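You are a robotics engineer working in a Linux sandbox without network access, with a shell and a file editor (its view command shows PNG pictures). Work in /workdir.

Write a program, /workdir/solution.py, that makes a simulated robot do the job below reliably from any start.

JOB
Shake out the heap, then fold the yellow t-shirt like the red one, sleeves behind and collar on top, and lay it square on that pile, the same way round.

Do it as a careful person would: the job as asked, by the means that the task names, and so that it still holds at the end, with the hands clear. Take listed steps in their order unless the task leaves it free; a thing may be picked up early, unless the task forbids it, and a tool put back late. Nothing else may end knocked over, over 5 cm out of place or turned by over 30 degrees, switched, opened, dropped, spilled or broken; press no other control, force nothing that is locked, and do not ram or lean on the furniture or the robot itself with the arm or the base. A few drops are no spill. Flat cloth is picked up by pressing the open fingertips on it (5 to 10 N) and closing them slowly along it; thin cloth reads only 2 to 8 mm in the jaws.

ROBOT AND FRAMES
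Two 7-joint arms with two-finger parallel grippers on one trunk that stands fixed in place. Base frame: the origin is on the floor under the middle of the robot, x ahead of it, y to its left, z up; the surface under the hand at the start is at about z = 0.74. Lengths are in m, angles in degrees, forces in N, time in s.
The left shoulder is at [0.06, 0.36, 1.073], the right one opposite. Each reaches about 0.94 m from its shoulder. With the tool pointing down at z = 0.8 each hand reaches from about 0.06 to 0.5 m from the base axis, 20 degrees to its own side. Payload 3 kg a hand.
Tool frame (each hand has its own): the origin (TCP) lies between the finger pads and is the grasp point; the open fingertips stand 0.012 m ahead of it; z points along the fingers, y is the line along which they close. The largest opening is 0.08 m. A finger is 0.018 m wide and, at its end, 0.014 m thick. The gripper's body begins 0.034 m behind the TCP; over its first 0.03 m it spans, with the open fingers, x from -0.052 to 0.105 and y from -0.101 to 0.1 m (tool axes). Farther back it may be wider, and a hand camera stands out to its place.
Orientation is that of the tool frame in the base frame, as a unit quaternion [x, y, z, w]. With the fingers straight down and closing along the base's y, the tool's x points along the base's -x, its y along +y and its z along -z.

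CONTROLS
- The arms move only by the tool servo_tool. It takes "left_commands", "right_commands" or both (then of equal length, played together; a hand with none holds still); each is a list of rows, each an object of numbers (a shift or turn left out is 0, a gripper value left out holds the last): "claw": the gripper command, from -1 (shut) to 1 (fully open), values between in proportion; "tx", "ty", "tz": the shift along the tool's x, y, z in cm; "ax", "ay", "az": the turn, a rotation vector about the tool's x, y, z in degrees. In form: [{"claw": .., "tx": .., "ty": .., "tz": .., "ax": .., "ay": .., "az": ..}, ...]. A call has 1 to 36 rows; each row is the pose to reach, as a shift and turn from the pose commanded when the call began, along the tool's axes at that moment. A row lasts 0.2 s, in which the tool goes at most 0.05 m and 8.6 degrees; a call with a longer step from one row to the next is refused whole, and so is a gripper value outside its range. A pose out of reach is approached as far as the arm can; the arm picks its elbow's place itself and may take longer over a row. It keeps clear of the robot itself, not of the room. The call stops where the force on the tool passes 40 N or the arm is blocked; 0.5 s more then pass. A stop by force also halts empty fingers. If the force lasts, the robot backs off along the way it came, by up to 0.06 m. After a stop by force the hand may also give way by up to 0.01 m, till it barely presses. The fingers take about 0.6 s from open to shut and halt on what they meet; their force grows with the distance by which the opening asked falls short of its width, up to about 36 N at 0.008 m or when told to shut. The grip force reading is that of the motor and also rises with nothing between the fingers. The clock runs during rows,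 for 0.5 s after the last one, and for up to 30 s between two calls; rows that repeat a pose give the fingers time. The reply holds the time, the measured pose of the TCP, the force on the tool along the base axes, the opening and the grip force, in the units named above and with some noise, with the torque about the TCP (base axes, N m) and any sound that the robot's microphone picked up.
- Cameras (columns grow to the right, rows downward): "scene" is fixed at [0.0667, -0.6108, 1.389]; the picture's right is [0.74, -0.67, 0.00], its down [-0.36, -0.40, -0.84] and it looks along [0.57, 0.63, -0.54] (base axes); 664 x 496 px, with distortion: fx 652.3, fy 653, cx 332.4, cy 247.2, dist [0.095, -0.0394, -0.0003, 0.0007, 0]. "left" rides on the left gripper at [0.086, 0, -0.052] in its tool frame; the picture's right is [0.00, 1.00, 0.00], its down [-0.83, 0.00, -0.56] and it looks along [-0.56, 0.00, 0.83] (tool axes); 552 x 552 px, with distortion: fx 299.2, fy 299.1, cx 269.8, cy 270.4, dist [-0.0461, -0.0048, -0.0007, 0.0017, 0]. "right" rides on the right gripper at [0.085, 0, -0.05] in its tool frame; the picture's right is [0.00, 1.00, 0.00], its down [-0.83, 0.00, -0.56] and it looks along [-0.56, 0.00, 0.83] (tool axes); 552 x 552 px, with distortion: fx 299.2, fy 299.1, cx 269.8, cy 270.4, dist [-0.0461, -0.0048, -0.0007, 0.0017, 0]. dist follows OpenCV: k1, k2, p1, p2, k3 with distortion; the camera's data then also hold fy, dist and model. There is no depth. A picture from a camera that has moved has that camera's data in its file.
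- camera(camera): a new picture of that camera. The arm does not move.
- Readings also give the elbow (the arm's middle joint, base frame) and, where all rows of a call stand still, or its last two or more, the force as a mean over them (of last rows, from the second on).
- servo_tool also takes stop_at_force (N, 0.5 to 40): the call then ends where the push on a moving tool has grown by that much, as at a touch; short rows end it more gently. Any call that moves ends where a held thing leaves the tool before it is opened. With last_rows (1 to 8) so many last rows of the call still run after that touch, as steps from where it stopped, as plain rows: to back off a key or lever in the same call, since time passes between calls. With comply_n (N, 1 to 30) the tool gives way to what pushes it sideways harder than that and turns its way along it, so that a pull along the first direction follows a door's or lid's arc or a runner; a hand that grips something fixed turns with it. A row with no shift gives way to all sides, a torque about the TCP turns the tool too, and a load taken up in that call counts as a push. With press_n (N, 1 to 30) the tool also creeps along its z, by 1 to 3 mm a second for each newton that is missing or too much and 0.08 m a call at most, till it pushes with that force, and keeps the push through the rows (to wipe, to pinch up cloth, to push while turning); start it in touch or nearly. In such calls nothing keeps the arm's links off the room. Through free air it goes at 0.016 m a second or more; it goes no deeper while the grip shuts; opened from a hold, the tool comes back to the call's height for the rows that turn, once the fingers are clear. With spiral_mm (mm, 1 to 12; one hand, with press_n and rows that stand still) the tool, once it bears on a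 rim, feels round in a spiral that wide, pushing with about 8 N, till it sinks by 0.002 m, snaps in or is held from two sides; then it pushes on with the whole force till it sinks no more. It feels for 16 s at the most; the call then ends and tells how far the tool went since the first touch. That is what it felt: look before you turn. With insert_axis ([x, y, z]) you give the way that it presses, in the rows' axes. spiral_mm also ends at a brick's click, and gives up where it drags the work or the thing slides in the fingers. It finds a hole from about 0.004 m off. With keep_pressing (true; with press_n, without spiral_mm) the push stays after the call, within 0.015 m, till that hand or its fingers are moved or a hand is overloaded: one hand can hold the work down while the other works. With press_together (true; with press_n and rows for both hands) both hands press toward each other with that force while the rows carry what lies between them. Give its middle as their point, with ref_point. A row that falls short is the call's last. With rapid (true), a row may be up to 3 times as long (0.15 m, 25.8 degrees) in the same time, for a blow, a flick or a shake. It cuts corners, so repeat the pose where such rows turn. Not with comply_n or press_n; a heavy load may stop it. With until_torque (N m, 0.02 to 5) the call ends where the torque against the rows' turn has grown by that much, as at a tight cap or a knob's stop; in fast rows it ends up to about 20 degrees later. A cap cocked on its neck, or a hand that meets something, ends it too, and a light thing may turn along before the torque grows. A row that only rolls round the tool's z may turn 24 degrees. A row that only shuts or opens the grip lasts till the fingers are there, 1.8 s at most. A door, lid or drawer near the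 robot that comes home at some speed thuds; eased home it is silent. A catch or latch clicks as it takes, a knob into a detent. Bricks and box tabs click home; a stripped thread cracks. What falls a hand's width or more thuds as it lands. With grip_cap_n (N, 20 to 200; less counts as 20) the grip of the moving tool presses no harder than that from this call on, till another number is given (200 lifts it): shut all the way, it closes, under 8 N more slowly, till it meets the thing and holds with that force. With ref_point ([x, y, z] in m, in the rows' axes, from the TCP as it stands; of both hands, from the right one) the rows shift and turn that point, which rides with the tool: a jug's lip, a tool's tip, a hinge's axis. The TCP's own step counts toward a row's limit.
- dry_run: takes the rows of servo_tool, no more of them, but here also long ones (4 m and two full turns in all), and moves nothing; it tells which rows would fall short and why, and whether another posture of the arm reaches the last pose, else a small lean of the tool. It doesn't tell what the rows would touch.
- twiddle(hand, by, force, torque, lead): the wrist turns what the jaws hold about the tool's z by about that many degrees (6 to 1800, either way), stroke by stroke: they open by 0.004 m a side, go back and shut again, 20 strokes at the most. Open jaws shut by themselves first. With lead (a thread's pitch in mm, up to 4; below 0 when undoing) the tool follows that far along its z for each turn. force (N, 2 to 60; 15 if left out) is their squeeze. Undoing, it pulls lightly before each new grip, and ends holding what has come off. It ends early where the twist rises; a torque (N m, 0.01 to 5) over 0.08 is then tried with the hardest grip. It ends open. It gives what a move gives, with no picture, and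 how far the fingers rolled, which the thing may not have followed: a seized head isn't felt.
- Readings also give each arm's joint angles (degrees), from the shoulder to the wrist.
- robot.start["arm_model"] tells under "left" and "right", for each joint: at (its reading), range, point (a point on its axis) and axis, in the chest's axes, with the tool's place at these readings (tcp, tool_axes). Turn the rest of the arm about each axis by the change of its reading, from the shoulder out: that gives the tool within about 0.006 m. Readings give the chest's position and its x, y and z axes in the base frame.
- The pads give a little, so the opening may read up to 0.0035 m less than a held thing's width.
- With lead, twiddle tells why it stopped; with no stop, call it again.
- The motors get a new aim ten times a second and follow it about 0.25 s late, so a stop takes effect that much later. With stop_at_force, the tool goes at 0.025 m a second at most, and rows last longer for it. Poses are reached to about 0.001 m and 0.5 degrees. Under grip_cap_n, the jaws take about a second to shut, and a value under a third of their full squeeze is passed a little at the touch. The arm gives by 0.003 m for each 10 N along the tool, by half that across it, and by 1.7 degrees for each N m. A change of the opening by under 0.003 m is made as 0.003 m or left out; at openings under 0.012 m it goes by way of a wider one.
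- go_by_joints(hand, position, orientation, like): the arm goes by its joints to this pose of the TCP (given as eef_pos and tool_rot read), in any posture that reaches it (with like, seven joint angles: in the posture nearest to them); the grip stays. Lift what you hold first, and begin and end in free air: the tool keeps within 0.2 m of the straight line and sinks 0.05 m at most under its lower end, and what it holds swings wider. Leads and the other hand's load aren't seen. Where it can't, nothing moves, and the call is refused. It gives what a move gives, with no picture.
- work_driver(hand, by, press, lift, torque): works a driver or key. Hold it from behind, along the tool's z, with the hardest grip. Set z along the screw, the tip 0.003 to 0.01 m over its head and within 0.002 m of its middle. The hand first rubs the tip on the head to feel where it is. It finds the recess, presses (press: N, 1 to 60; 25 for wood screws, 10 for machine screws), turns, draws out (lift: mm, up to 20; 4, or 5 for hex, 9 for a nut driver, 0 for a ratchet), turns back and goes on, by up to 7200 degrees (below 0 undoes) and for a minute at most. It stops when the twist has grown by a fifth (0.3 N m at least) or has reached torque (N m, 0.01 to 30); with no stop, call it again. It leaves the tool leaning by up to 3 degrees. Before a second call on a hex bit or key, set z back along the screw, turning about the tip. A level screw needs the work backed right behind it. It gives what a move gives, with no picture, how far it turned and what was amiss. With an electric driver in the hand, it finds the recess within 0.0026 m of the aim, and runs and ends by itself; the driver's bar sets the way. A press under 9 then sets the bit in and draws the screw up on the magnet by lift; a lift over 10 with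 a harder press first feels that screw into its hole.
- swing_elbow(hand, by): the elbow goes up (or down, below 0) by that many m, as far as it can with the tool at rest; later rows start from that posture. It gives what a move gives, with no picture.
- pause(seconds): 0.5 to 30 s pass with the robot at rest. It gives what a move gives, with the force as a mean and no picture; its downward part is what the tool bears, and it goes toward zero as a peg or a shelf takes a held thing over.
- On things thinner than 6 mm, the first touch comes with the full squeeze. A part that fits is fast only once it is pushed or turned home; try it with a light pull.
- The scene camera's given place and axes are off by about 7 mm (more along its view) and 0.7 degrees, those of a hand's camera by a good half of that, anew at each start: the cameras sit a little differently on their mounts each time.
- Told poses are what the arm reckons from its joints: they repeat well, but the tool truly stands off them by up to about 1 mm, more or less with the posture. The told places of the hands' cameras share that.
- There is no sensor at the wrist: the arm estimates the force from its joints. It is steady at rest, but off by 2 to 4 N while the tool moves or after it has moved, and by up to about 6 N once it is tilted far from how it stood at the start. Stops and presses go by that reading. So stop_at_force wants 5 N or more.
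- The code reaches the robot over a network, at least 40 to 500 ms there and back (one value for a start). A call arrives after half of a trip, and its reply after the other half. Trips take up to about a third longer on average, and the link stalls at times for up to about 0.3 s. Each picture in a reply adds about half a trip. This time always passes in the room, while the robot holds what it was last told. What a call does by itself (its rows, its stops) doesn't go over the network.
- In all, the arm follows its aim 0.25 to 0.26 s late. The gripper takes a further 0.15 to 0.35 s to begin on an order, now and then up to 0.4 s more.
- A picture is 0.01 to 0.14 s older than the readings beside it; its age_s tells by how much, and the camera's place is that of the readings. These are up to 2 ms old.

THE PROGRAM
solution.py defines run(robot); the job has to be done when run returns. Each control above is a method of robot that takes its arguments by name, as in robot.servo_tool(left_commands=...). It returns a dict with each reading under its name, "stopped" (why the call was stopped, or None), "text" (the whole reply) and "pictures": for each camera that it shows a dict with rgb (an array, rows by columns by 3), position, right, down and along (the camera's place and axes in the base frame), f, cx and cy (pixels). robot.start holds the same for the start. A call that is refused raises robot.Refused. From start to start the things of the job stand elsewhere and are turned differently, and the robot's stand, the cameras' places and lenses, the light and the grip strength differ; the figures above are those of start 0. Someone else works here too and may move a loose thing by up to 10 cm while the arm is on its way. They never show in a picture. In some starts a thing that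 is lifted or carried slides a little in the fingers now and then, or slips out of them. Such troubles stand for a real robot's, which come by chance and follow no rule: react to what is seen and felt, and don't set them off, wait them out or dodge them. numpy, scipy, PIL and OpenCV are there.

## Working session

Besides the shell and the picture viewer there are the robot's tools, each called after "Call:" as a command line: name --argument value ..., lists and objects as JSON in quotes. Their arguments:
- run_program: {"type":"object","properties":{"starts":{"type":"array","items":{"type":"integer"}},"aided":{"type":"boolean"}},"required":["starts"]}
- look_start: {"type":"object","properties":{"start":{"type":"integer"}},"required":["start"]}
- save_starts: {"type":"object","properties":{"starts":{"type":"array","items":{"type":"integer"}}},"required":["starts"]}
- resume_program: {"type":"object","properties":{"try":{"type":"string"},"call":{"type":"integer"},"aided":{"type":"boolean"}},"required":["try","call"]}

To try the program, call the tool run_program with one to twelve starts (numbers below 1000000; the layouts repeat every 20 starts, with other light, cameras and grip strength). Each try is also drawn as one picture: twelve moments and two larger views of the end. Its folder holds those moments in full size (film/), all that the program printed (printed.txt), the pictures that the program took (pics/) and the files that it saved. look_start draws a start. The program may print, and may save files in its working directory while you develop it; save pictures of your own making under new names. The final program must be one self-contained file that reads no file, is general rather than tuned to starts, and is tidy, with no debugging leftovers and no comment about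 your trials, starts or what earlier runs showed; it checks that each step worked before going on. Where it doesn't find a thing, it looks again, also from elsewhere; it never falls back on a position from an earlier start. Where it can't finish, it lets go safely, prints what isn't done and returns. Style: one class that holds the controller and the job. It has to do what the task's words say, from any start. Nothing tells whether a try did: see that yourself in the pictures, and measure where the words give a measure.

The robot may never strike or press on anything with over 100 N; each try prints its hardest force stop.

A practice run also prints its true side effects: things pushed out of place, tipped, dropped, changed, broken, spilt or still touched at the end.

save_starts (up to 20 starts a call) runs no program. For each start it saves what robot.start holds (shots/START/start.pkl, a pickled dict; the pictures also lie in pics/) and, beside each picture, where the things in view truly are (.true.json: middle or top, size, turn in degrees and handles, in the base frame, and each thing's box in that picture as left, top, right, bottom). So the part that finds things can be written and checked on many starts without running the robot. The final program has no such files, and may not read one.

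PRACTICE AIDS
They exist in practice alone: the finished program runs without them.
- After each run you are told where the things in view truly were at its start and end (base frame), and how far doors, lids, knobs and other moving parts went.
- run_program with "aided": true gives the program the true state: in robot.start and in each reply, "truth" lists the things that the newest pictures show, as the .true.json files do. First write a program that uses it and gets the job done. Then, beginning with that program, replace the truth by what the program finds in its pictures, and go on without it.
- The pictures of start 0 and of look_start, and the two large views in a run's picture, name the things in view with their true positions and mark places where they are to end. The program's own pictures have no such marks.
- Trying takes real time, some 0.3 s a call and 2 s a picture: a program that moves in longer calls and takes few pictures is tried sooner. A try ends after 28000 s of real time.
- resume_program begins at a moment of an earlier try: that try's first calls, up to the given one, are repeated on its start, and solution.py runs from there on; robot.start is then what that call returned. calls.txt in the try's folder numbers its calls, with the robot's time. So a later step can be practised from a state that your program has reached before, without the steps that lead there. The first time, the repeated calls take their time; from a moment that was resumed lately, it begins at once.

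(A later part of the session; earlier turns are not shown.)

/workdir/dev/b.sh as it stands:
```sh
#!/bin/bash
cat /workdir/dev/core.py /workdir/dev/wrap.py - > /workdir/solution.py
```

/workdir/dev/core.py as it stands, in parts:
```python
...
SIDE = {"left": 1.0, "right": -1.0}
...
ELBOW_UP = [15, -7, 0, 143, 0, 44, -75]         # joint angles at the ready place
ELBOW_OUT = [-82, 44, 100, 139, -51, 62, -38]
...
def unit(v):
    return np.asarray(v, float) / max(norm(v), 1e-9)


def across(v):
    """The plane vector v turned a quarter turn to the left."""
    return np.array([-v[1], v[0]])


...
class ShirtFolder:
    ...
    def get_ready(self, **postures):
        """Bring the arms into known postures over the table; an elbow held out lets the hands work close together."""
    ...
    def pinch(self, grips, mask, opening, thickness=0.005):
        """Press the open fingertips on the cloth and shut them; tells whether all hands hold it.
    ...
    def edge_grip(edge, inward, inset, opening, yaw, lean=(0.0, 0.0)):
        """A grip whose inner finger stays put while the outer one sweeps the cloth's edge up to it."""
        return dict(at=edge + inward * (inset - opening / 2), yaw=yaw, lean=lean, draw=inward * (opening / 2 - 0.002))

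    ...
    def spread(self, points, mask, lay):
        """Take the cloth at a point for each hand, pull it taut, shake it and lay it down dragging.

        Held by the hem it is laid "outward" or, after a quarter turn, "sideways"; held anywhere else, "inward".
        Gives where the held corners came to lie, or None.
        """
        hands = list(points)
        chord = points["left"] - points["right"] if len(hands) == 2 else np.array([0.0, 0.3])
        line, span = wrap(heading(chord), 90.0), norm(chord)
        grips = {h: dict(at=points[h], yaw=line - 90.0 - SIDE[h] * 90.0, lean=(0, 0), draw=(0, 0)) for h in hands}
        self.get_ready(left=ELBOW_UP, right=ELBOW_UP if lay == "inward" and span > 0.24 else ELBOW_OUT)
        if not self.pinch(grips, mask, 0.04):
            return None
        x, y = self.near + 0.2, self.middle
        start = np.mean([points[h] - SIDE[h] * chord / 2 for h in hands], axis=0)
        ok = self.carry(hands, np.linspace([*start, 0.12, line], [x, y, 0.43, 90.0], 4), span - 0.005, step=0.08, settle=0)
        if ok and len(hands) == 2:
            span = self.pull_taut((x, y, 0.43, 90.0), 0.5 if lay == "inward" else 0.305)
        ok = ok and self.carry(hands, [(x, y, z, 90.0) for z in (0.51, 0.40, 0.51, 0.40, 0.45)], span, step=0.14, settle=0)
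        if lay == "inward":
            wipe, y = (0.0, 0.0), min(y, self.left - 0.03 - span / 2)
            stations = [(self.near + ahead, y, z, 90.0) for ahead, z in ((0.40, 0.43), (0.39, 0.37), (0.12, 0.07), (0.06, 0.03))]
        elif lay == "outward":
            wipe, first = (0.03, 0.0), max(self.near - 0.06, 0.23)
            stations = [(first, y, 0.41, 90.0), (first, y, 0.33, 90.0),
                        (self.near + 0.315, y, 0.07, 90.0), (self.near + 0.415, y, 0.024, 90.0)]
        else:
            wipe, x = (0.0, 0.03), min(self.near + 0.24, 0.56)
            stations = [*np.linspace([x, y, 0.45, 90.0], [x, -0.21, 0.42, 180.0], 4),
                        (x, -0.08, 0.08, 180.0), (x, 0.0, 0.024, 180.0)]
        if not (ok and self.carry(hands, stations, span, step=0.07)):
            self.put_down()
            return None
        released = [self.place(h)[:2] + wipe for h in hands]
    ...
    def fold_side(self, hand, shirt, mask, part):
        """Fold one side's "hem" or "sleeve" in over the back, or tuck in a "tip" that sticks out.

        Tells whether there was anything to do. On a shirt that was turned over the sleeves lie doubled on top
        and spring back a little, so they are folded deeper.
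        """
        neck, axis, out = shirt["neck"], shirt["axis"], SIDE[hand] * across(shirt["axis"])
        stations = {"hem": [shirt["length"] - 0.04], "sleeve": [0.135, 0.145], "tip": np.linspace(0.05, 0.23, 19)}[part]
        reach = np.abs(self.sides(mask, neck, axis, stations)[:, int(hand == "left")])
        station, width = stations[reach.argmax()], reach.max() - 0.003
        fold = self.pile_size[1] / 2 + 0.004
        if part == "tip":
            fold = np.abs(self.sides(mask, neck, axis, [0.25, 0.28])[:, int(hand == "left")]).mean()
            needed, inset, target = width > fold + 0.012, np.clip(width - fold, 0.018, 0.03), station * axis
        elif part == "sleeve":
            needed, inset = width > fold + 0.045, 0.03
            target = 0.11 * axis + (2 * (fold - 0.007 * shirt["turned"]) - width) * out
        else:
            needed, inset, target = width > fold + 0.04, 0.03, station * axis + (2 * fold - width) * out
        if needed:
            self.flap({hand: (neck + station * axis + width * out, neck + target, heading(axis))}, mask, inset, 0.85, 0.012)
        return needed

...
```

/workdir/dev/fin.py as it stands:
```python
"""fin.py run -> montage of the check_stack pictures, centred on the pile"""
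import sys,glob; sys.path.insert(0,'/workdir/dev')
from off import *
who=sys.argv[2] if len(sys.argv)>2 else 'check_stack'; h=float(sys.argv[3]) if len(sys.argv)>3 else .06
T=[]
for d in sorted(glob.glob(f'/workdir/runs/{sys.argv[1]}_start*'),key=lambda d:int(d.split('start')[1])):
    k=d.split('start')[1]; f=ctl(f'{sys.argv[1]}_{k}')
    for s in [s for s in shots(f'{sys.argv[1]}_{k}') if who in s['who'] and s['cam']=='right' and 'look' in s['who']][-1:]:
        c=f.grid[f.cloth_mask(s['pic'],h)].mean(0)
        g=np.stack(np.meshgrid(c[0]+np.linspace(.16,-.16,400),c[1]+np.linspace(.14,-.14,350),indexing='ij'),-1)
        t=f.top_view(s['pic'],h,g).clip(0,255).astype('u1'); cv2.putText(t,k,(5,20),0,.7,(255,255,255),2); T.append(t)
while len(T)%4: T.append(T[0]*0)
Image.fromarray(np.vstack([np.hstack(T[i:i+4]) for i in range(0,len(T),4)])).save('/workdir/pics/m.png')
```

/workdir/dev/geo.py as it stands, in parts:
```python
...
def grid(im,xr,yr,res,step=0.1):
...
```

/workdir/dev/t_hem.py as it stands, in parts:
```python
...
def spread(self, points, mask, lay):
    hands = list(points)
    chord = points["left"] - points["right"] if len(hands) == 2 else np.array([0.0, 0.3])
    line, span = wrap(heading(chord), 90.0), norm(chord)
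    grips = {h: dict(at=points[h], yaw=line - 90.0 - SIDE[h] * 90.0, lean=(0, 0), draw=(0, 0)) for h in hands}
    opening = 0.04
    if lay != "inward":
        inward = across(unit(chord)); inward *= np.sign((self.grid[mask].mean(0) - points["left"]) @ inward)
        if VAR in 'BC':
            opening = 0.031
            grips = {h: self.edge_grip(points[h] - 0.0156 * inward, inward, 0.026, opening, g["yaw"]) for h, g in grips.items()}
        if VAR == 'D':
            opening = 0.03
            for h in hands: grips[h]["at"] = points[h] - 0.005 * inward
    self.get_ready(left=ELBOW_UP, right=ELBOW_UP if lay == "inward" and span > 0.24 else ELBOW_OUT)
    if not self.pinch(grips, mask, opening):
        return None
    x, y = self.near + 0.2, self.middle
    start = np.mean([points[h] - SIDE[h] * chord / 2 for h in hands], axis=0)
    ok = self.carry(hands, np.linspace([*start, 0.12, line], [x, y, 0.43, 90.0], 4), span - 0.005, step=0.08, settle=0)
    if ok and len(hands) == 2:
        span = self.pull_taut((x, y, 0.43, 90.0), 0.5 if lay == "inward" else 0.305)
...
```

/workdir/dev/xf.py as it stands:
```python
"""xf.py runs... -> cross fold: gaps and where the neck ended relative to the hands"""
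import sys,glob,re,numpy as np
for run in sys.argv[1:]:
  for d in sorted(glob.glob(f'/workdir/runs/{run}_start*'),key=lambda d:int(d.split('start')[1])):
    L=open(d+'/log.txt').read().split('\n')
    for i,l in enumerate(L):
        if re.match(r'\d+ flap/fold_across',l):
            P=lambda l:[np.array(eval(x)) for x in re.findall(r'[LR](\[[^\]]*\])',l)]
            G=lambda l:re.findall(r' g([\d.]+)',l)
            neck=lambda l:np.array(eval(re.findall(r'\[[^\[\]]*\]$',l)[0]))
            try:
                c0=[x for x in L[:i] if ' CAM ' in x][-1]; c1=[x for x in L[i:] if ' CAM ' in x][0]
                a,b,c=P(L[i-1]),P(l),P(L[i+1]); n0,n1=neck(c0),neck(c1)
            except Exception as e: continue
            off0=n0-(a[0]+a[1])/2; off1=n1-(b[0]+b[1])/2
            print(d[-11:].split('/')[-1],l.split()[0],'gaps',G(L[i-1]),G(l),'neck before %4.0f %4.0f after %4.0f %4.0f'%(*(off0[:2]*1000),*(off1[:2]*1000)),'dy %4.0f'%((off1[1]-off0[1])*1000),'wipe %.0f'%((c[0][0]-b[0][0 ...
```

View /workdir/pics/m.png

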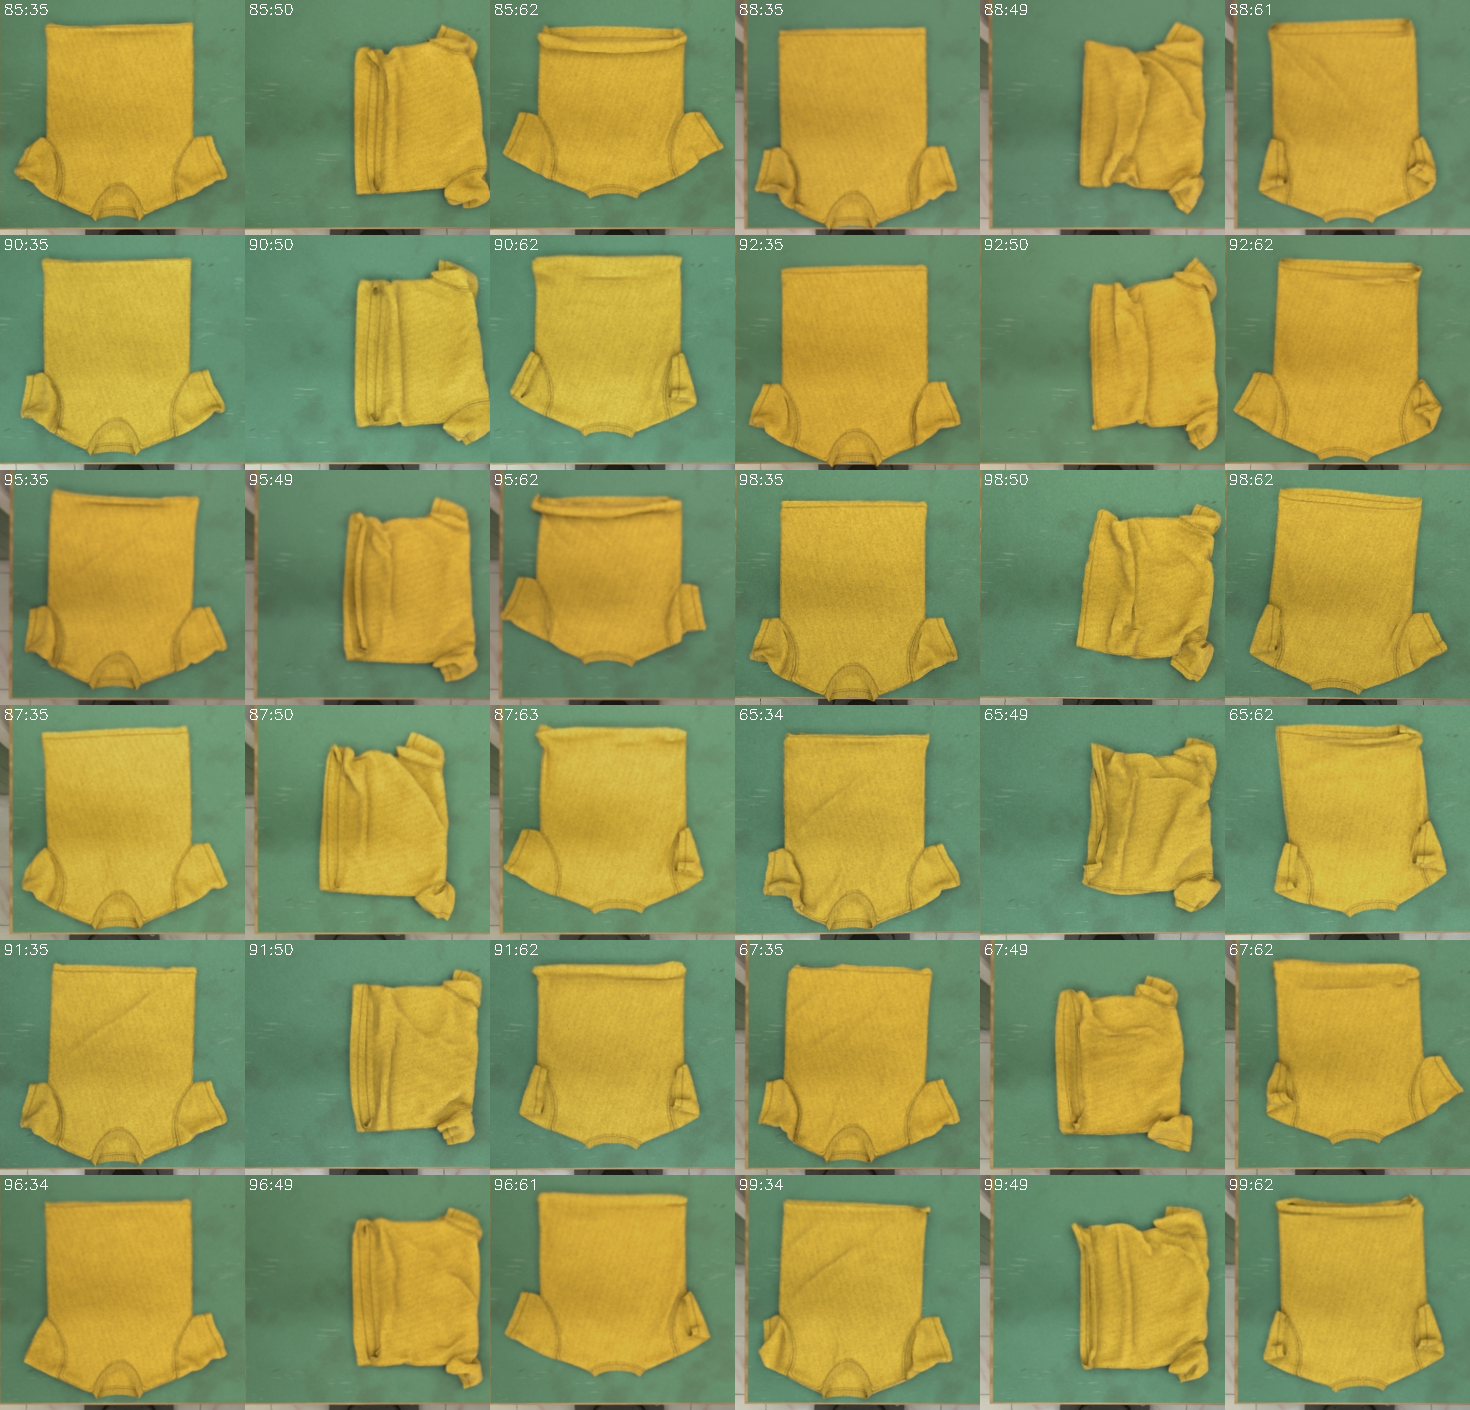

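```bash
cd /workdir
python - <<'E'
s=open('dev/core.py').read()
def rep(a,b,n=1):
    global s
    assert s.count(a)==n,(a,s.count(a)); s=s.replace(a,b)
rep('''        grips = {h: dict(at=points[h], yaw=line - 90.0 - SIDE[h] * 90.0, lean=(0, 0), draw=(0, 0)) for h in hands}
        self.get_ready(left=ELBOW_UP, right=ELBOW_UP if lay == "inward" and span > 0.24 else ELBOW_OUT)
        if not self.pinch(grips, mask, 0.04):
''','''        opening = 0.04
        grips = {h: dict(at=points[h], yaw=line - 90.0 - SIDE[h] * 90.0, lean=(0, 0), draw=(0, 0)) for h in hands}
        if lay != "inward":
            inward = across(unit(chord)) * np.sign((self.grid[mask].mean(0) - points["left"]) @ across(chord))
            opening = 0.031
            grips = {h: self.edge_grip(points[h] - 0.0156 * inward, inward, 0.026, opening, grips[h]["yaw"]) for h in hands}
        self.get_ready(left=ELBOW_UP, right=ELBOW_UP if lay == "inward" and span > 0.24 else ELBOW_OUT)
        if not self.pinch(grips, mask, opening):
''')
rep("(self.near + 0.315, y, 0.07, 90.0), (self.near + 0.415, y, 0.024, 90.0)]","(self.near + 0.322, y, 0.07, 90.0), (self.near + 0.422, y, 0.024, 90.0)]")
open('dev/core.py','w').write(s)
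E
for d in runs/027_start* runs/029_start*; do echo -n "${d#runs/} "; grep -E "= lay_flat|= check_shape" $d/log.txt | python -c "
import sys,re,numpy as np
o=[]
for l in sys.stdin:
    if 'lay_flat' in l: o.append('| turned' if 'True' in l else '| plain ')
    else:
        a,b=[np.array(eval(x)) for x in re.findall(r'limits=([\d,]+)\|([\d,]+)',l)[0]]; w=a+b
        o.append('%s:%d/%d/%d'%(re.findall(r'length=([\d.]+)',l)[0][2:],w[0],w[3],w[-1]))
print(*o)"; done
```

```text
027_start40 | plain  444:186/188/186 226:196/186/174 222:196/192/184 220:197/192/184
027_start41 | plain  434:186/174/158 214:176/172/180 208:172/172/184 211:173/173/187
027_start44 | plain  437:186/190/170 234:189/180/178 228:190/185/187 224:188/186/189
027_start45 | turned 441:182/184/170 223:193/185/174 225:188/186/184 224:188/186/184
027_start47 | turned 433:172/172/170 223:192/193/179 216:190/194/184 217:190/195/184
027_start48 | plain  436:172/180/172 228:186/176/168
027_start53 | plain  438:168/172/166 224:174/172/162 220:174/174/172 222:173/173/173
027_start54 | plain  | plain  431:192/188/165 213:190/184/182
027_start55 | turned 446:182/180/178 233:188/184/166 238:188/184/178 234:190/184/180
027_start56 | turned 439:196/188/164 225:196/188/186 226:191/189/191 218:192/192/190
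027_start57 | plain  437:169/180/168 238:198/197/174 228:195/196/179 227:193/195/178
027_start59 | turned 430:174/174/168 213:180/180/175 208:185/186/187 211:186/187/189
029_start62 | plain  445:180/184/180 233:188/184/172 230:188/186/184 232:190/188/182
029_start63 | plain  446:206/202/188 244:208/198/188 | plain  444:190/192/186 430:190/200/186 426:182/198/186 241:200/190/184 238:204/202/198 238:206/203/201
029_start66 | plain  433:178/186/167 222:187/183/178 211:182/184/188 215:183/186/188
029_start68 | turned 429:185/174/169
029_start69 | plain  445:197/192/182 234:205/193/182 229:197/196/190 227:198/196/192
029_start70 | turned 429:164/172/170 225:188/192/162 210:188/195/188 212:188/193/188
029_start71 | turned 441:176/172/167 225:189/193/193 219:192/194/203 221:193/194/201
029_start72 | turned 443:182/178/156 | turned 448:178/180/164 230:188/184/166
029_start74 | plain  435:172/178/174 222:190/186/162 224:190/192/174 228:191/195/175
029_start75 | turned 415:162/164/165 217:169/165/155 210:167/166/168 211:167/168/171
029_start78 | turned 448:188/182/160 228:196/188/184 223:197/196/193 224:194/196/190
029_start79 | turned 431:182/184/160 224:194/193/195 218:193/197/205 220:193/197/203
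```

```bash
cd /workdir && sed -i 's|fold = self.pile_size\[1\] / 2 + 0.004|fold = self.pile_size[1] / 2 + 0.002|' dev/core.py && grep -n "fold = self.pile_size" dev/core.py && dev/b.sh </dev/null && python dev/mock2.py 0.263 0.264 -0.55 2>&1 | tail -2; cp dev/core.py dev/core5.py
```

```text
653:        fold = self.pile_size[1] / 2 + 0.002
Not done: the pile may not stand where it stood.
stage 30 time 629.9000000000049 least clearance 0.06257376649093423
```

Call:
run_program --starts '[100,101,102,103,104,105,106,107,108,109,110,111]' --aided true

```text
start 100: the program ran to its end; ended at 238 s after 124 calls; force stops 0; side effects: none; picture: runs/037_start100/film.png
truly, at the start (base frame, m): yellow t-shirt middle [0.53, -0.13, 0.772], its own corners (two of the hem, then the upper outer ends) [[0.451, -0.135, 0.741], [0.523, -0.126, 0.741], [0.58, -0.229, 0.741], [0.475, -0.054, 0.741]], the middle of its top edge [0.614, -0.152, 0.745], 20% lying open; folded red t-shirt middle [0.483, -0.464, 0.771], turned -95.0 degrees; folded blue t-shirt middle [0.493, -0.466, 0.75], turned -98.0 degrees; light switch rocker middle [0.883, 0.1, 1.193], turned to 7.0 degrees (shut -7.0, open 7.0); green washing tub middle [0.77, -0.53, 0.782], turned -93.0 degrees
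truly, at the end (base frame, m): yellow t-shirt middle [0.473, -0.462, 0.794], its own corners (two of the hem, then the upper outer ends) [[0.548, -0.442, 0.789], [0.538, -0.493, 0.788], [0.482, -0.519, 0.799], [0.466, -0.426, 0.786]], the middle of its top edge [0.585, -0.476, 0.783], 28% lying open; folded red t-shirt middle [0.487, -0.459, 0.771], turned -98.0 degrees; folded blue t-shirt middle [0.505, -0.466, 0.75], turned -98.0 degrees
truly, parts that move: light switch rocker turns from -7 (shut) to 7 (open) degrees: 7 at the start, 7 to 7 on the way, 7 at the end
Done: the yellow t-shirt lies folded on the pile.

start 101: the program ran to its end; ended at 270 s after 124 calls; force stops 0; side effects: none; picture: runs/037_start101/film.png
truly, at the start (base frame, m): yellow t-shirt middle [0.53, -0.081, 0.772], its own corners (two of the hem, then the upper outer ends) [[0.451, -0.086, 0.741], [0.523, -0.076, 0.741], [0.579, -0.179, 0.741], [0.475, -0.004, 0.741]], the middle of its top edge [0.614, -0.103, 0.745], 20% lying open; folded red t-shirt middle [0.472, -0.523, 0.771], turned -76.0 degrees; folded blue t-shirt middle [0.482, -0.511, 0.75], turned -79.0 degrees; green washing tub middle [0.761, -0.486, 0.782], turned -90.0 degrees
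truly, at the end (base frame, m): yellow t-shirt middle [0.467, -0.519, 0.794], its own corners (two of the hem, then the upper outer ends) [[0.536, -0.478, 0.792], [0.546, -0.514, 0.791], [0.492, -0.495, 0.795], [0.508, -0.559, 0.795]], the middle of its top edge [0.566, -0.483, 0.784], 27% lying open; folded red t-shirt middle [0.469, -0.521, 0.771], turned -78.0 degrees; folded blue t-shirt middle [0.487, -0.51, 0.75], turned -78.0 degrees
Done: the yellow t-shirt lies folded on the pile.

start 102: the program ran to its end; ended at 248 s after 124 calls; force stops 0; side effects: none; picture: runs/037_start102/film.png
truly, at the start (base frame, m): yellow t-shirt middle [0.48, -0.081, 0.772], its own corners (two of the hem, then the upper outer ends) [[0.401, -0.085, 0.741], [0.473, -0.076, 0.741], [0.529, -0.179, 0.741], [0.425, -0.004, 0.741]], the middle of its top edge [0.564, -0.102, 0.745], 20% lying open; light switch rocker middle [0.833, 0.15, 1.193], turned to 7.0 degrees (shut -7.0, open 7.0); folded red t-shirt middle [0.439, -0.422, 0.771], turned -76.0 degrees; folded blue t-shirt middle [0.449, -0.409, 0.75], turned -78.0 degrees; green washing tub middle [0.728, -0.49, 0.782], turned -89.0 degrees
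truly, at the end (base frame, m): yellow t-shirt middle [0.437, -0.414, 0.794], its own corners (two of the hem, then the upper outer ends) [[0.505, -0.382, 0.796], [0.506, -0.401, 0.79], [0.465, -0.415, 0.797], [0.476, -0.427, 0.804]], the middle of its top edge [0.548, -0.401, 0.783], 29% lying open; folded red t-shirt middle [0.442, -0.409, 0.771], turned -80.0 degrees; folded blue t-shirt middle [0.464, -0.399, 0.75], turned -78.0 degrees
truly, parts that move: light switch rocker turns from -7 (shut) to 7 (open) degrees: 7 at the start, 7 to 7 on the way, 7 at the end
Done: the yellow t-shirt lies folded on the pile.

start 103: the program ran to its end; ended at 261 s after 127 calls; force stops 0; side effects: none; picture: runs/037_start103/film.png
truly, at the start (base frame, m): yellow t-shirt middle [0.48, -0.131, 0.772], its own corners (two of the hem, then the upper outer ends) [[0.401, -0.135, 0.741], [0.473, -0.126, 0.741], [0.53, -0.229, 0.741], [0.425, -0.054, 0.741]], the middle of its top edge [0.564, -0.152, 0.745], 20% lying open; folded red t-shirt middle [0.417, -0.557, 0.771], turned -100.0 degrees; folded blue t-shirt middle [0.426, -0.559, 0.75], turned -103.0 degrees; green washing tub middle [0.727, -0.562, 0.782], turned -89.0 degrees
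truly, at the end (base frame, m): yellow t-shirt middle [0.401, -0.552, 0.794], its own corners (two of the hem, then the upper outer ends) [[0.482, -0.559, 0.792], [0.477, -0.586, 0.79], [0.448, -0.535, 0.792], [0.4, -0.581, 0.794]], the middle of its top edge [0.51, -0.566, 0.785], 27% lying open; folded red t-shirt middle [0.404, -0.55, 0.771], turned -103.0 degrees; folded blue t-shirt middle [0.416, -0.559, 0.75], turned -102.0 degrees
Done: the yellow t-shirt lies folded on the pile.

start 104: the program ran to its end; ended at 291 s after 138 calls; force stops 0; side effects: none; picture: runs/037_start104/film.png
truly, at the start (base frame, m): yellow t-shirt middle [0.53, -0.18, 0.772], its own corners (two of the hem, then the upper outer ends) [[0.451, -0.185, 0.741], [0.523, -0.176, 0.741], [0.58, -0.279, 0.741], [0.475, -0.104, 0.741]], the middle of its top edge [0.614, -0.202, 0.745], 20% lying open; folded red t-shirt middle [0.475, -0.555, 0.771], turned -87.0 degrees; folded blue t-shirt middle [0.486, -0.55, 0.75], turned -90.0 degrees
truly, at the end (base frame, m): yellow t-shirt middle [0.46, -0.552, 0.794], its own corners (two of the hem, then the upper outer ends) [[0.522, -0.537, 0.79], [0.525, -0.559, 0.79], [0.49, -0.53, 0.79], [0.507, -0.589, 0.796]], the middle of its top edge [0.575, -0.564, 0.782], 29% lying open; folded red t-shirt middle [0.461, -0.549, 0.771], turned -89.0 degrees; folded blue t-shirt middle [0.478, -0.549, 0.75], turned -89.0 degrees
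Done: the yellow t-shirt lies folded on the pile.

start 105: the program ran to its end; ended at 409 s after 174 calls; force stops 2, the hardest at 40 N; side effects: none; picture: runs/037_start105/film.png
truly, at the start (base frame, m): yellow t-shirt middle [0.474, -0.149, 0.772], its own corners (two of the hem, then the upper outer ends) [[0.553, -0.144, 0.741], [0.481, -0.154, 0.741], [0.425, -0.051, 0.741], [0.529, -0.226, 0.741]], the middle of its top edge [0.39, -0.127, 0.745], 20% lying open; folded red t-shirt middle [0.433, -0.584, 0.771], turned -68.0 degrees; folded blue t-shirt middle [0.441, -0.576, 0.75], turned -70.0 degrees
truly, at the end (base frame, m): yellow t-shirt middle [0.413, -0.586, 0.796], its own corners (two of the hem, then the upper outer ends) [[0.468, -0.561, 0.796], [0.474, -0.581, 0.797], [0.43, -0.612, 0.791], [0.46, -0.587, 0.814]], the middle of its top edge [0.526, -0.551, 0.783], 28% lying open; folded red t-shirt middle [0.415, -0.581, 0.771], turned -72.0 degrees; folded blue t-shirt middle [0.437, -0.577, 0.75], turned -70.0 degrees
Done: the yellow t-shirt lies folded on the pile.

start 106: the program ran to its end; ended at 270 s after 125 calls; force stops 0; side effects: none; picture: runs/037_start106/film.png
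truly, at the start (base frame, m): yellow t-shirt middle [0.48, -0.131, 0.772], its own corners (two of the hem, then the upper outer ends) [[0.401, -0.136, 0.741], [0.473, -0.126, 0.741], [0.529, -0.229, 0.741], [0.425, -0.054, 0.741]], the middle of its top edge [0.564, -0.153, 0.745], 20% lying open; folded red t-shirt middle [0.422, -0.449, 0.771], turned -87.0 degrees; folded blue t-shirt middle [0.433, -0.444, 0.75], turned -90.0 degrees; green washing tub middle [0.722, -0.532, 0.782], turned -86.0 degrees
truly, at the end (base frame, m): yellow t-shirt middle [0.415, -0.447, 0.793], its own corners (two of the hem, then the upper outer ends) [[0.491, -0.42, 0.79], [0.498, -0.472, 0.79], [0.434, -0.418, 0.794], [0.459, -0.485, 0.795]], the middle of its top edge [0.524, -0.451, 0.783], 28% lying open; folded red t-shirt middle [0.424, -0.445, 0.771], turned -90.0 degrees; folded blue t-shirt middle [0.434, -0.444, 0.75], turned -89.0 degrees
Done: the yellow t-shirt lies folded on the pile.

start 107: the program ran to its end; ended at 368 s after 153 calls; force stops 0; side effects: none; picture: runs/037_start107/film.png
truly, at the start (base frame, m): yellow t-shirt middle [0.524, -0.249, 0.772], its own corners (two of the hem, then the upper outer ends) [[0.603, -0.244, 0.741], [0.531, -0.254, 0.741], [0.475, -0.151, 0.741], [0.579, -0.326, 0.741]], the middle of its top edge [0.44, -0.227, 0.745], 20% lying open; folded red t-shirt middle [0.472, -0.563, 0.771], turned -98.0 degrees; folded blue t-shirt middle [0.482, -0.567, 0.75], turned -100.0 degrees
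truly, at the end (base frame, m): yellow t-shirt middle [0.463, -0.554, 0.793], its own corners (two of the hem, then the upper outer ends) [[0.532, -0.543, 0.79], [0.531, -0.586, 0.79], [0.51, -0.521, 0.797], [0.494, -0.614, 0.796]], the middle of its top edge [0.581, -0.574, 0.782], 29% lying open; folded red t-shirt middle [0.466, -0.556, 0.771], turned -100.0 degrees; folded blue t-shirt middle [0.483, -0.565, 0.75], turned -100.0 degrees
Done: the yellow t-shirt lies folded on the pile.

start 108: the program ran to its end; ended at 325 s after 154 calls; force stops 0; side effects: none; picture: runs/037_start108/film.png
truly, at the start (base frame, m): yellow t-shirt middle [0.474, -0.199, 0.772], its own corners (two of the hem, then the upper outer ends) [[0.553, -0.194, 0.741], [0.481, -0.204, 0.741], [0.425, -0.101, 0.741], [0.529, -0.276, 0.741]], the middle of its top edge [0.39, -0.177, 0.745], 20% lying open; folded red t-shirt middle [0.414, -0.604, 0.771], turned -79.0 degrees; folded blue t-shirt middle [0.425, -0.592, 0.75], turned -82.0 degrees; green washing tub middle [0.722, -0.561, 0.782], turned -89.0 degrees
truly, at the end (base frame, m): yellow t-shirt middle [0.416, -0.603, 0.795], its own corners (two of the hem, then the upper outer ends) [[0.488, -0.573, 0.789], [0.481, -0.612, 0.789], [0.456, -0.634, 0.798], [0.442, -0.609, 0.787]], the middle of its top edge [0.526, -0.578, 0.783], 28% lying open; folded red t-shirt middle [0.415, -0.596, 0.771], turned -83.0 degrees; folded blue t-shirt middle [0.452, -0.586, 0.75], turned -81.0 degrees
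Done: the yellow t-shirt lies folded on the pile.

start 109: the program ran to its end; ended at 274 s after 127 calls; force stops 0; side effects: none; picture: runs/037_start109/film.png
truly, at the start (base frame, m): yellow t-shirt middle [0.48, -0.131, 0.772], its own corners (two of the hem, then the upper outer ends) [[0.401, -0.135, 0.741], [0.473, -0.126, 0.741], [0.53, -0.229, 0.741], [0.425, -0.054, 0.741]], the middle of its top edge [0.564, -0.152, 0.745], 20% lying open; folded red t-shirt middle [0.424, -0.566, 0.771], turned -82.0 degrees; folded blue t-shirt middle [0.436, -0.556, 0.75], turned -85.0 degrees; green washing tub middle [0.716, -0.537, 0.782], turned -92.0 degrees
truly, at the end (base frame, m): yellow t-shirt middle [0.41, -0.563, 0.794], its own corners (two of the hem, then the upper outer ends) [[0.482, -0.543, 0.792], [0.484, -0.577, 0.791], [0.438, -0.574, 0.793], [0.447, -0.599, 0.803]], the middle of its top edge [0.519, -0.549, 0.783], 29% lying open; folded red t-shirt middle [0.408, -0.563, 0.771], turned -84.0 degrees; folded blue t-shirt middle [0.429, -0.558, 0.75], turned -84.0 degrees
Done: the yellow t-shirt lies folded on the pile.

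start 110: the program ran to its end; ended at 290 s after 152 calls; force stops 0; side effects: none; picture: runs/037_start110/film.png
truly, at the start (base frame, m): yellow t-shirt middle [0.474, -0.099, 0.772], its own corners (two of the hem, then the upper outer ends) [[0.553, -0.094, 0.741], [0.481, -0.104, 0.741], [0.425, -0.001, 0.741], [0.529, -0.176, 0.741]], the middle of its top edge [0.39, -0.077, 0.745], 20% lying open; green washing tub middle [0.712, -0.481, 0.782], turned -89.0 degrees; folded red t-shirt middle [0.432, -0.51, 0.771], turned -79.0 degrees; folded blue t-shirt middle [0.443, -0.498, 0.75], turned -81.0 degrees; light switch rocker middle [0.833, 0.15, 1.193], turned to 7.0 degrees (shut -7.0, open 7.0)
truly, at the end (base frame, m): yellow t-shirt middle [0.424, -0.507, 0.795], its own corners (two of the hem, then the upper outer ends) [[0.504, -0.485, 0.796], [0.49, -0.511, 0.795], [0.449, -0.544, 0.795], [0.46, -0.514, 0.791]], the middle of its top edge [0.537, -0.48, 0.782], 26% lying open; folded red t-shirt middle [0.427, -0.505, 0.771], turned -81.0 degrees; folded blue t-shirt middle [0.455, -0.495, 0.75], turned -81.0 degrees
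truly, parts that move: light switch rocker turns from -7 (shut) to 7 (open) degrees: 7 at the start, 7 to 7 on the way, 7 at the end
Done: the yellow t-shirt lies folded on the pile.

start 111: the program ran to its end; ended at 313 s after 154 calls; force stops 0; side effects: none; picture: runs/037_start111/film.png
truly, at the start (base frame, m): yellow t-shirt middle [0.474, -0.149, 0.772], its own corners (two of the hem, then the upper outer ends) [[0.553, -0.144, 0.741], [0.481, -0.154, 0.741], [0.425, -0.051, 0.741], [0.529, -0.226, 0.741]], the middle of its top edge [0.39, -0.127, 0.745], 20% lying open; folded red t-shirt middle [0.428, -0.581, 0.771], turned -76.0 degrees; folded blue t-shirt middle [0.438, -0.569, 0.75], turned -79.0 degrees; green washing tub middle [0.719, -0.58, 0.782], turned -89.0 degrees
truly, at the end (base frame, m): yellow t-shirt middle [0.426, -0.573, 0.794], its own corners (two of the hem, then the upper outer ends) [[0.487, -0.539, 0.787], [0.495, -0.571, 0.79], [0.474, -0.58, 0.794], [0.476, -0.592, 0.813]], the middle of its top edge [0.533, -0.533, 0.782], 28% lying open; folded red t-shirt middle [0.426, -0.575, 0.771], turned -78.0 degrees; folded blue t-shirt middle [0.439, -0.567, 0.75], turned -78.0 degrees
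Done: the yellow t-shirt lies folded on the pile.
```

```bash
cd /workdir; python dev/fin.py 037; python dev/chk.py 037; python dev/stk.py 037; python dev/xf.py 037
```

```text
100 109 pile 0.210 0.171 len 0.233 wid+ 0.015 bump 0.005 ptp 0.018 red -1.000 best 0.095 at 0.005 line 0.095 OK
100 123 pile 0.210 0.171 len 0.227 wid+ 0.019 bump 0.005 ptp 0.018 red -1.000 best 0.103 at 0.005 line 0.103 OK
101 109 pile 0.208 0.169 len 0.213 wid+ 0.014 bump 0.002 ptp 0.004 red 0.011 best 0.107 at 0.005 line 0.107 OK
101 123 pile 0.208 0.169 len 0.216 wid+ 0.017 bump 0.002 ptp 0.005 red -1.000 best 0.114 at 0.005 line 0.114 OK
102 110 pile 0.213 0.172 len 0.221 wid+ 0.020 bump 0.003 ptp 0.012 red -1.000 best 0.113 at -0.010 line 0.113 OK
102 123 pile 0.213 0.172 len 0.220 wid+ 0.022 bump 0.003 ptp 0.012 red -1.000 best 0.116 at -0.010 line 0.116 OK
103 112 pile 0.207 0.169 len 0.215 wid+ 0.018 bump 0.002 ptp 0.006 red 0.012 best 0.094 at 0.015 line 0.094 OK
103 126 pile 0.207 0.169 len 0.220 wid+ 0.019 bump 0.002 ptp 0.003 red -1.000 best 0.101 at 0.015 line 0.101 OK
104 123 pile 0.211 0.173 len 0.214 wid+ 0.016 bump 0.003 ptp 0.004 red 0.010 best 0.081 at -0.010 line 0.081 OK
104 137 pile 0.211 0.173 len 0.215 wid+ 0.018 bump 0.003 ptp 0.008 red -1.000 best 0.098 at -0.005 line 0.098 OK
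105 145 pile 0.212 0.171 len 0.222 wid+ 0.011 bump 0.003 ptp 0.010 red 0.012 best 0.083 at -0.005 line 0.083 OK
105 173 pile 0.212 0.171 len 0.226 wid+ 0.013 bump 0.003 ptp 0.010 red -1.000 best 0.083 at 0.000 line 0.083 OK
106 110 pile 0.209 0.170 len 0.218 wid+ 0.016 bump 0.004 ptp 0.012 red -1.000 best 0.119 at -0.005 line 0.119 OK
106 124 pile 0.209 0.170 len 0.217 wid+ 0.018 bump 0.004 ptp 0.010 red -1.000 best 0.132 at -0.005 line 0.132 OK
107 138 pile 0.209 0.170 len 0.224 wid+ 0.013 bump 0.002 ptp 0.006 red -1.000 best 0.146 at -0.005 line 0.146 OK
107 152 pile 0.209 0.170 len 0.226 wid+ 0.015 bump 0.003 ptp 0.007 red -1.000 best 0.145 at 0.000 line 0.145 OK
108 139 pile 0.210 0.170 len 0.215 wid+ 0.015 bump 0.005 ptp 0.010 red 0.015 best 0.141 at 0.005 line 0.141 OK
108 153 pile 0.210 0.170 len 0.216 wid+ 0.015 bump 0.006 ptp 0.011 red 0.013 best 0.105 at 0.010 line 0.105 OK
109 112 pile 0.211 0.172 len 0.222 wid+ 0.019 bump 0.002 ptp 0.004 red 0.017 best 0.118 at -0.005 line 0.118 OK
109 126 pile 0.211 0.172 len 0.221 wid+ 0.019 bump 0.004 ptp 0.010 red 0.014 best 0.126 at -0.005 line 0.126 OK
110 137 pile 0.209 0.170 len 0.217 wid+ 0.003 bump 0.004 ptp 0.010 red 0.013 best 0.107 at 0.010 line 0.107 OK
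110 151 pile 0.209 0.170 len 0.223 wid+ 0.008 bump 0.011 ptp 0.020 red -1.000 best 0.080 at 0.005 line 0.080 OK
111 139 pile 0.213 0.172 len 0.228 wid+ 0.010 bump 0.004 ptp 0.008 red 0.011 best 0.091 at 0.015 line 0.091 OK
111 153 pile 0.213 0.172 len 0.227 wid+ 0.012 bump 0.002 ptp 0.005 red -1.000 best 0.088 at 0.010 line 0.088 OK
100 pile seen [ 0.41  -0.004] len 0.214 red true None [ 0.393 -0.008  0.771] | packet len 0.244 -> 0.233 hand -111 fold end -137 far end 96 red end 0 aside -1 turn -2.5
101 pile seen [ 0.408 -0.016] len 0.209 red true None [ 0.392 -0.019  0.771] | packet len 0.227 -> 0.213 hand -101 fold end -116 far end 97 red end -125 aside 3 turn 2.3
102 pile seen [0.357 0.024] len 0.215 red true None [0.342 0.018 0.771] | packet len 0.225 -> 0.221 hand -105 fold end -126 far end 95 red end 0 aside -1 turn -1.0
103 pile seen [0.358 0.001] len 0.207 red true None [ 0.349 -0.001  0.771] | packet len 0.221 -> 0.215 hand -94 fold end -109 far end 106 red end -119 aside 0 turn -0.3
104 pile seen [ 0.42  -0.013] len 0.212 red true None [ 0.409 -0.015  0.771] | packet len 0.227 -> 0.214 hand -98 fold end -111 far end 103 red end -120 aside -3 turn -2.8
105 pile seen [0.378 0.01 ] len 0.213 red true None [0.358 0.007 0.771] | packet len 0.233 -> 0.222 hand -106 fold end -123 far end 99 red end -132 aside -2 turn -1.4
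106 pile seen [0.356 0.005] len 0.211 red true None [0.354 0.004 0.771] | packet len 0.217 -> 0.218 hand -94 fold end -114 far end 104 red end 0 aside 1 turn 1.1
107 pile seen [ 0.43  -0.068] len 0.210 red true None [ 0.419 -0.071  0.771] | packet len 0.234 -> 0.224 hand -101 fold end -118 far end 106 red end 0 aside 1 turn 0.9
108 pile seen [ 0.376 -0.052] len 0.213 red true None [ 0.34  -0.055  0.771] | packet len 0.229 -> 0.215 hand -118 fold end -133 far end 83 red end -146 aside 1 turn 1.8
109 pile seen [ 0.36  -0.018] len 0.213 red true None [ 0.345 -0.018  0.771] | packet len 0.226 -> 0.222 hand -100 fold end -112 far end 110 red end -124 aside 3 turn 0.3
110 pile seen [ 0.378 -0.024] len 0.214 red true None [ 0.354 -0.028  0.771] | packet len 0.228 -> 0.217 hand -109 fold end -126 far end 91 red end -136 aside -0 turn 1.1
111 pile seen [ 0.38  -0.023] len 0.216 red true None [ 0.373 -0.024  0.771] | packet len 0.229 -> 0.228 hand -98 fold end -113 far end 115 red end -117 aside 5 turn 2.4
37_start100 79 gaps ['3.2', '4.3'] ['3.2', '4.3'] neck before  -38   -1 after   33   -6 dy   -5 wipe 40 top 0.785
37_start101 79 gaps ['3.4', '3.1'] ['3.1', '3.1'] neck before  -41    4 after   31    7 dy    3 wipe 39 top 0.777
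37_start102 80 gaps ['2.8', '3.2'] ['2.8', '3.2'] neck before  -41  -17 after   32  -14 dy    3 wipe 28 top 0.776
37_start103 82 gaps ['4.1', '3.1'] ['3.6', '2.9'] neck before  -37    8 after   30    7 dy   -2 wipe 40 top 0.78
37_start104 93 gaps ['3.9', '3.6'] ['3.6', '3.6'] neck before  -40  -10 after   38  -16 dy   -6 wipe 33 top 0.782
37_start105 109 gaps ['3.3', '3.7'] ['2.9', '3.7'] neck before  -41  -13 after   45   -9 dy    4 wipe 25 top 0.782
37_start106 80 gaps ['3.8', '2.9'] ['3.6', '2.6'] neck before  -42  -10 after   21  -22 dy  -12 wipe 37 top 0.775
37_start107 108 gaps ['3.6', '3.6'] ['3.6', '3.6'] neck before  -41   -5 after   48   -5 dy    0 wipe 24 top 0.774
37_start108 109 gaps ['2.2', '4.2'] ['2.2', '4.2'] neck before  -40    0 after   38    6 dy    6 wipe 25 top 0.779
37_start109 82 gaps ['2.7', '2.7'] ['2.4', '2.7'] neck before  -42   -4 after   26    2 dy    6 wipe 36 top 0.78
37_start110 107 gaps ['4.0', '4.3'] ['4.0', '4.3'] neck before  -41   -0 after   41    6 dy    6 wipe 31 top 0.779
37_start111 109 gaps ['4.3', '4.9'] ['4.1', '4.9'] neck before  -41    4 after   34   12 dy    8 wipe 20 top 0.783
```

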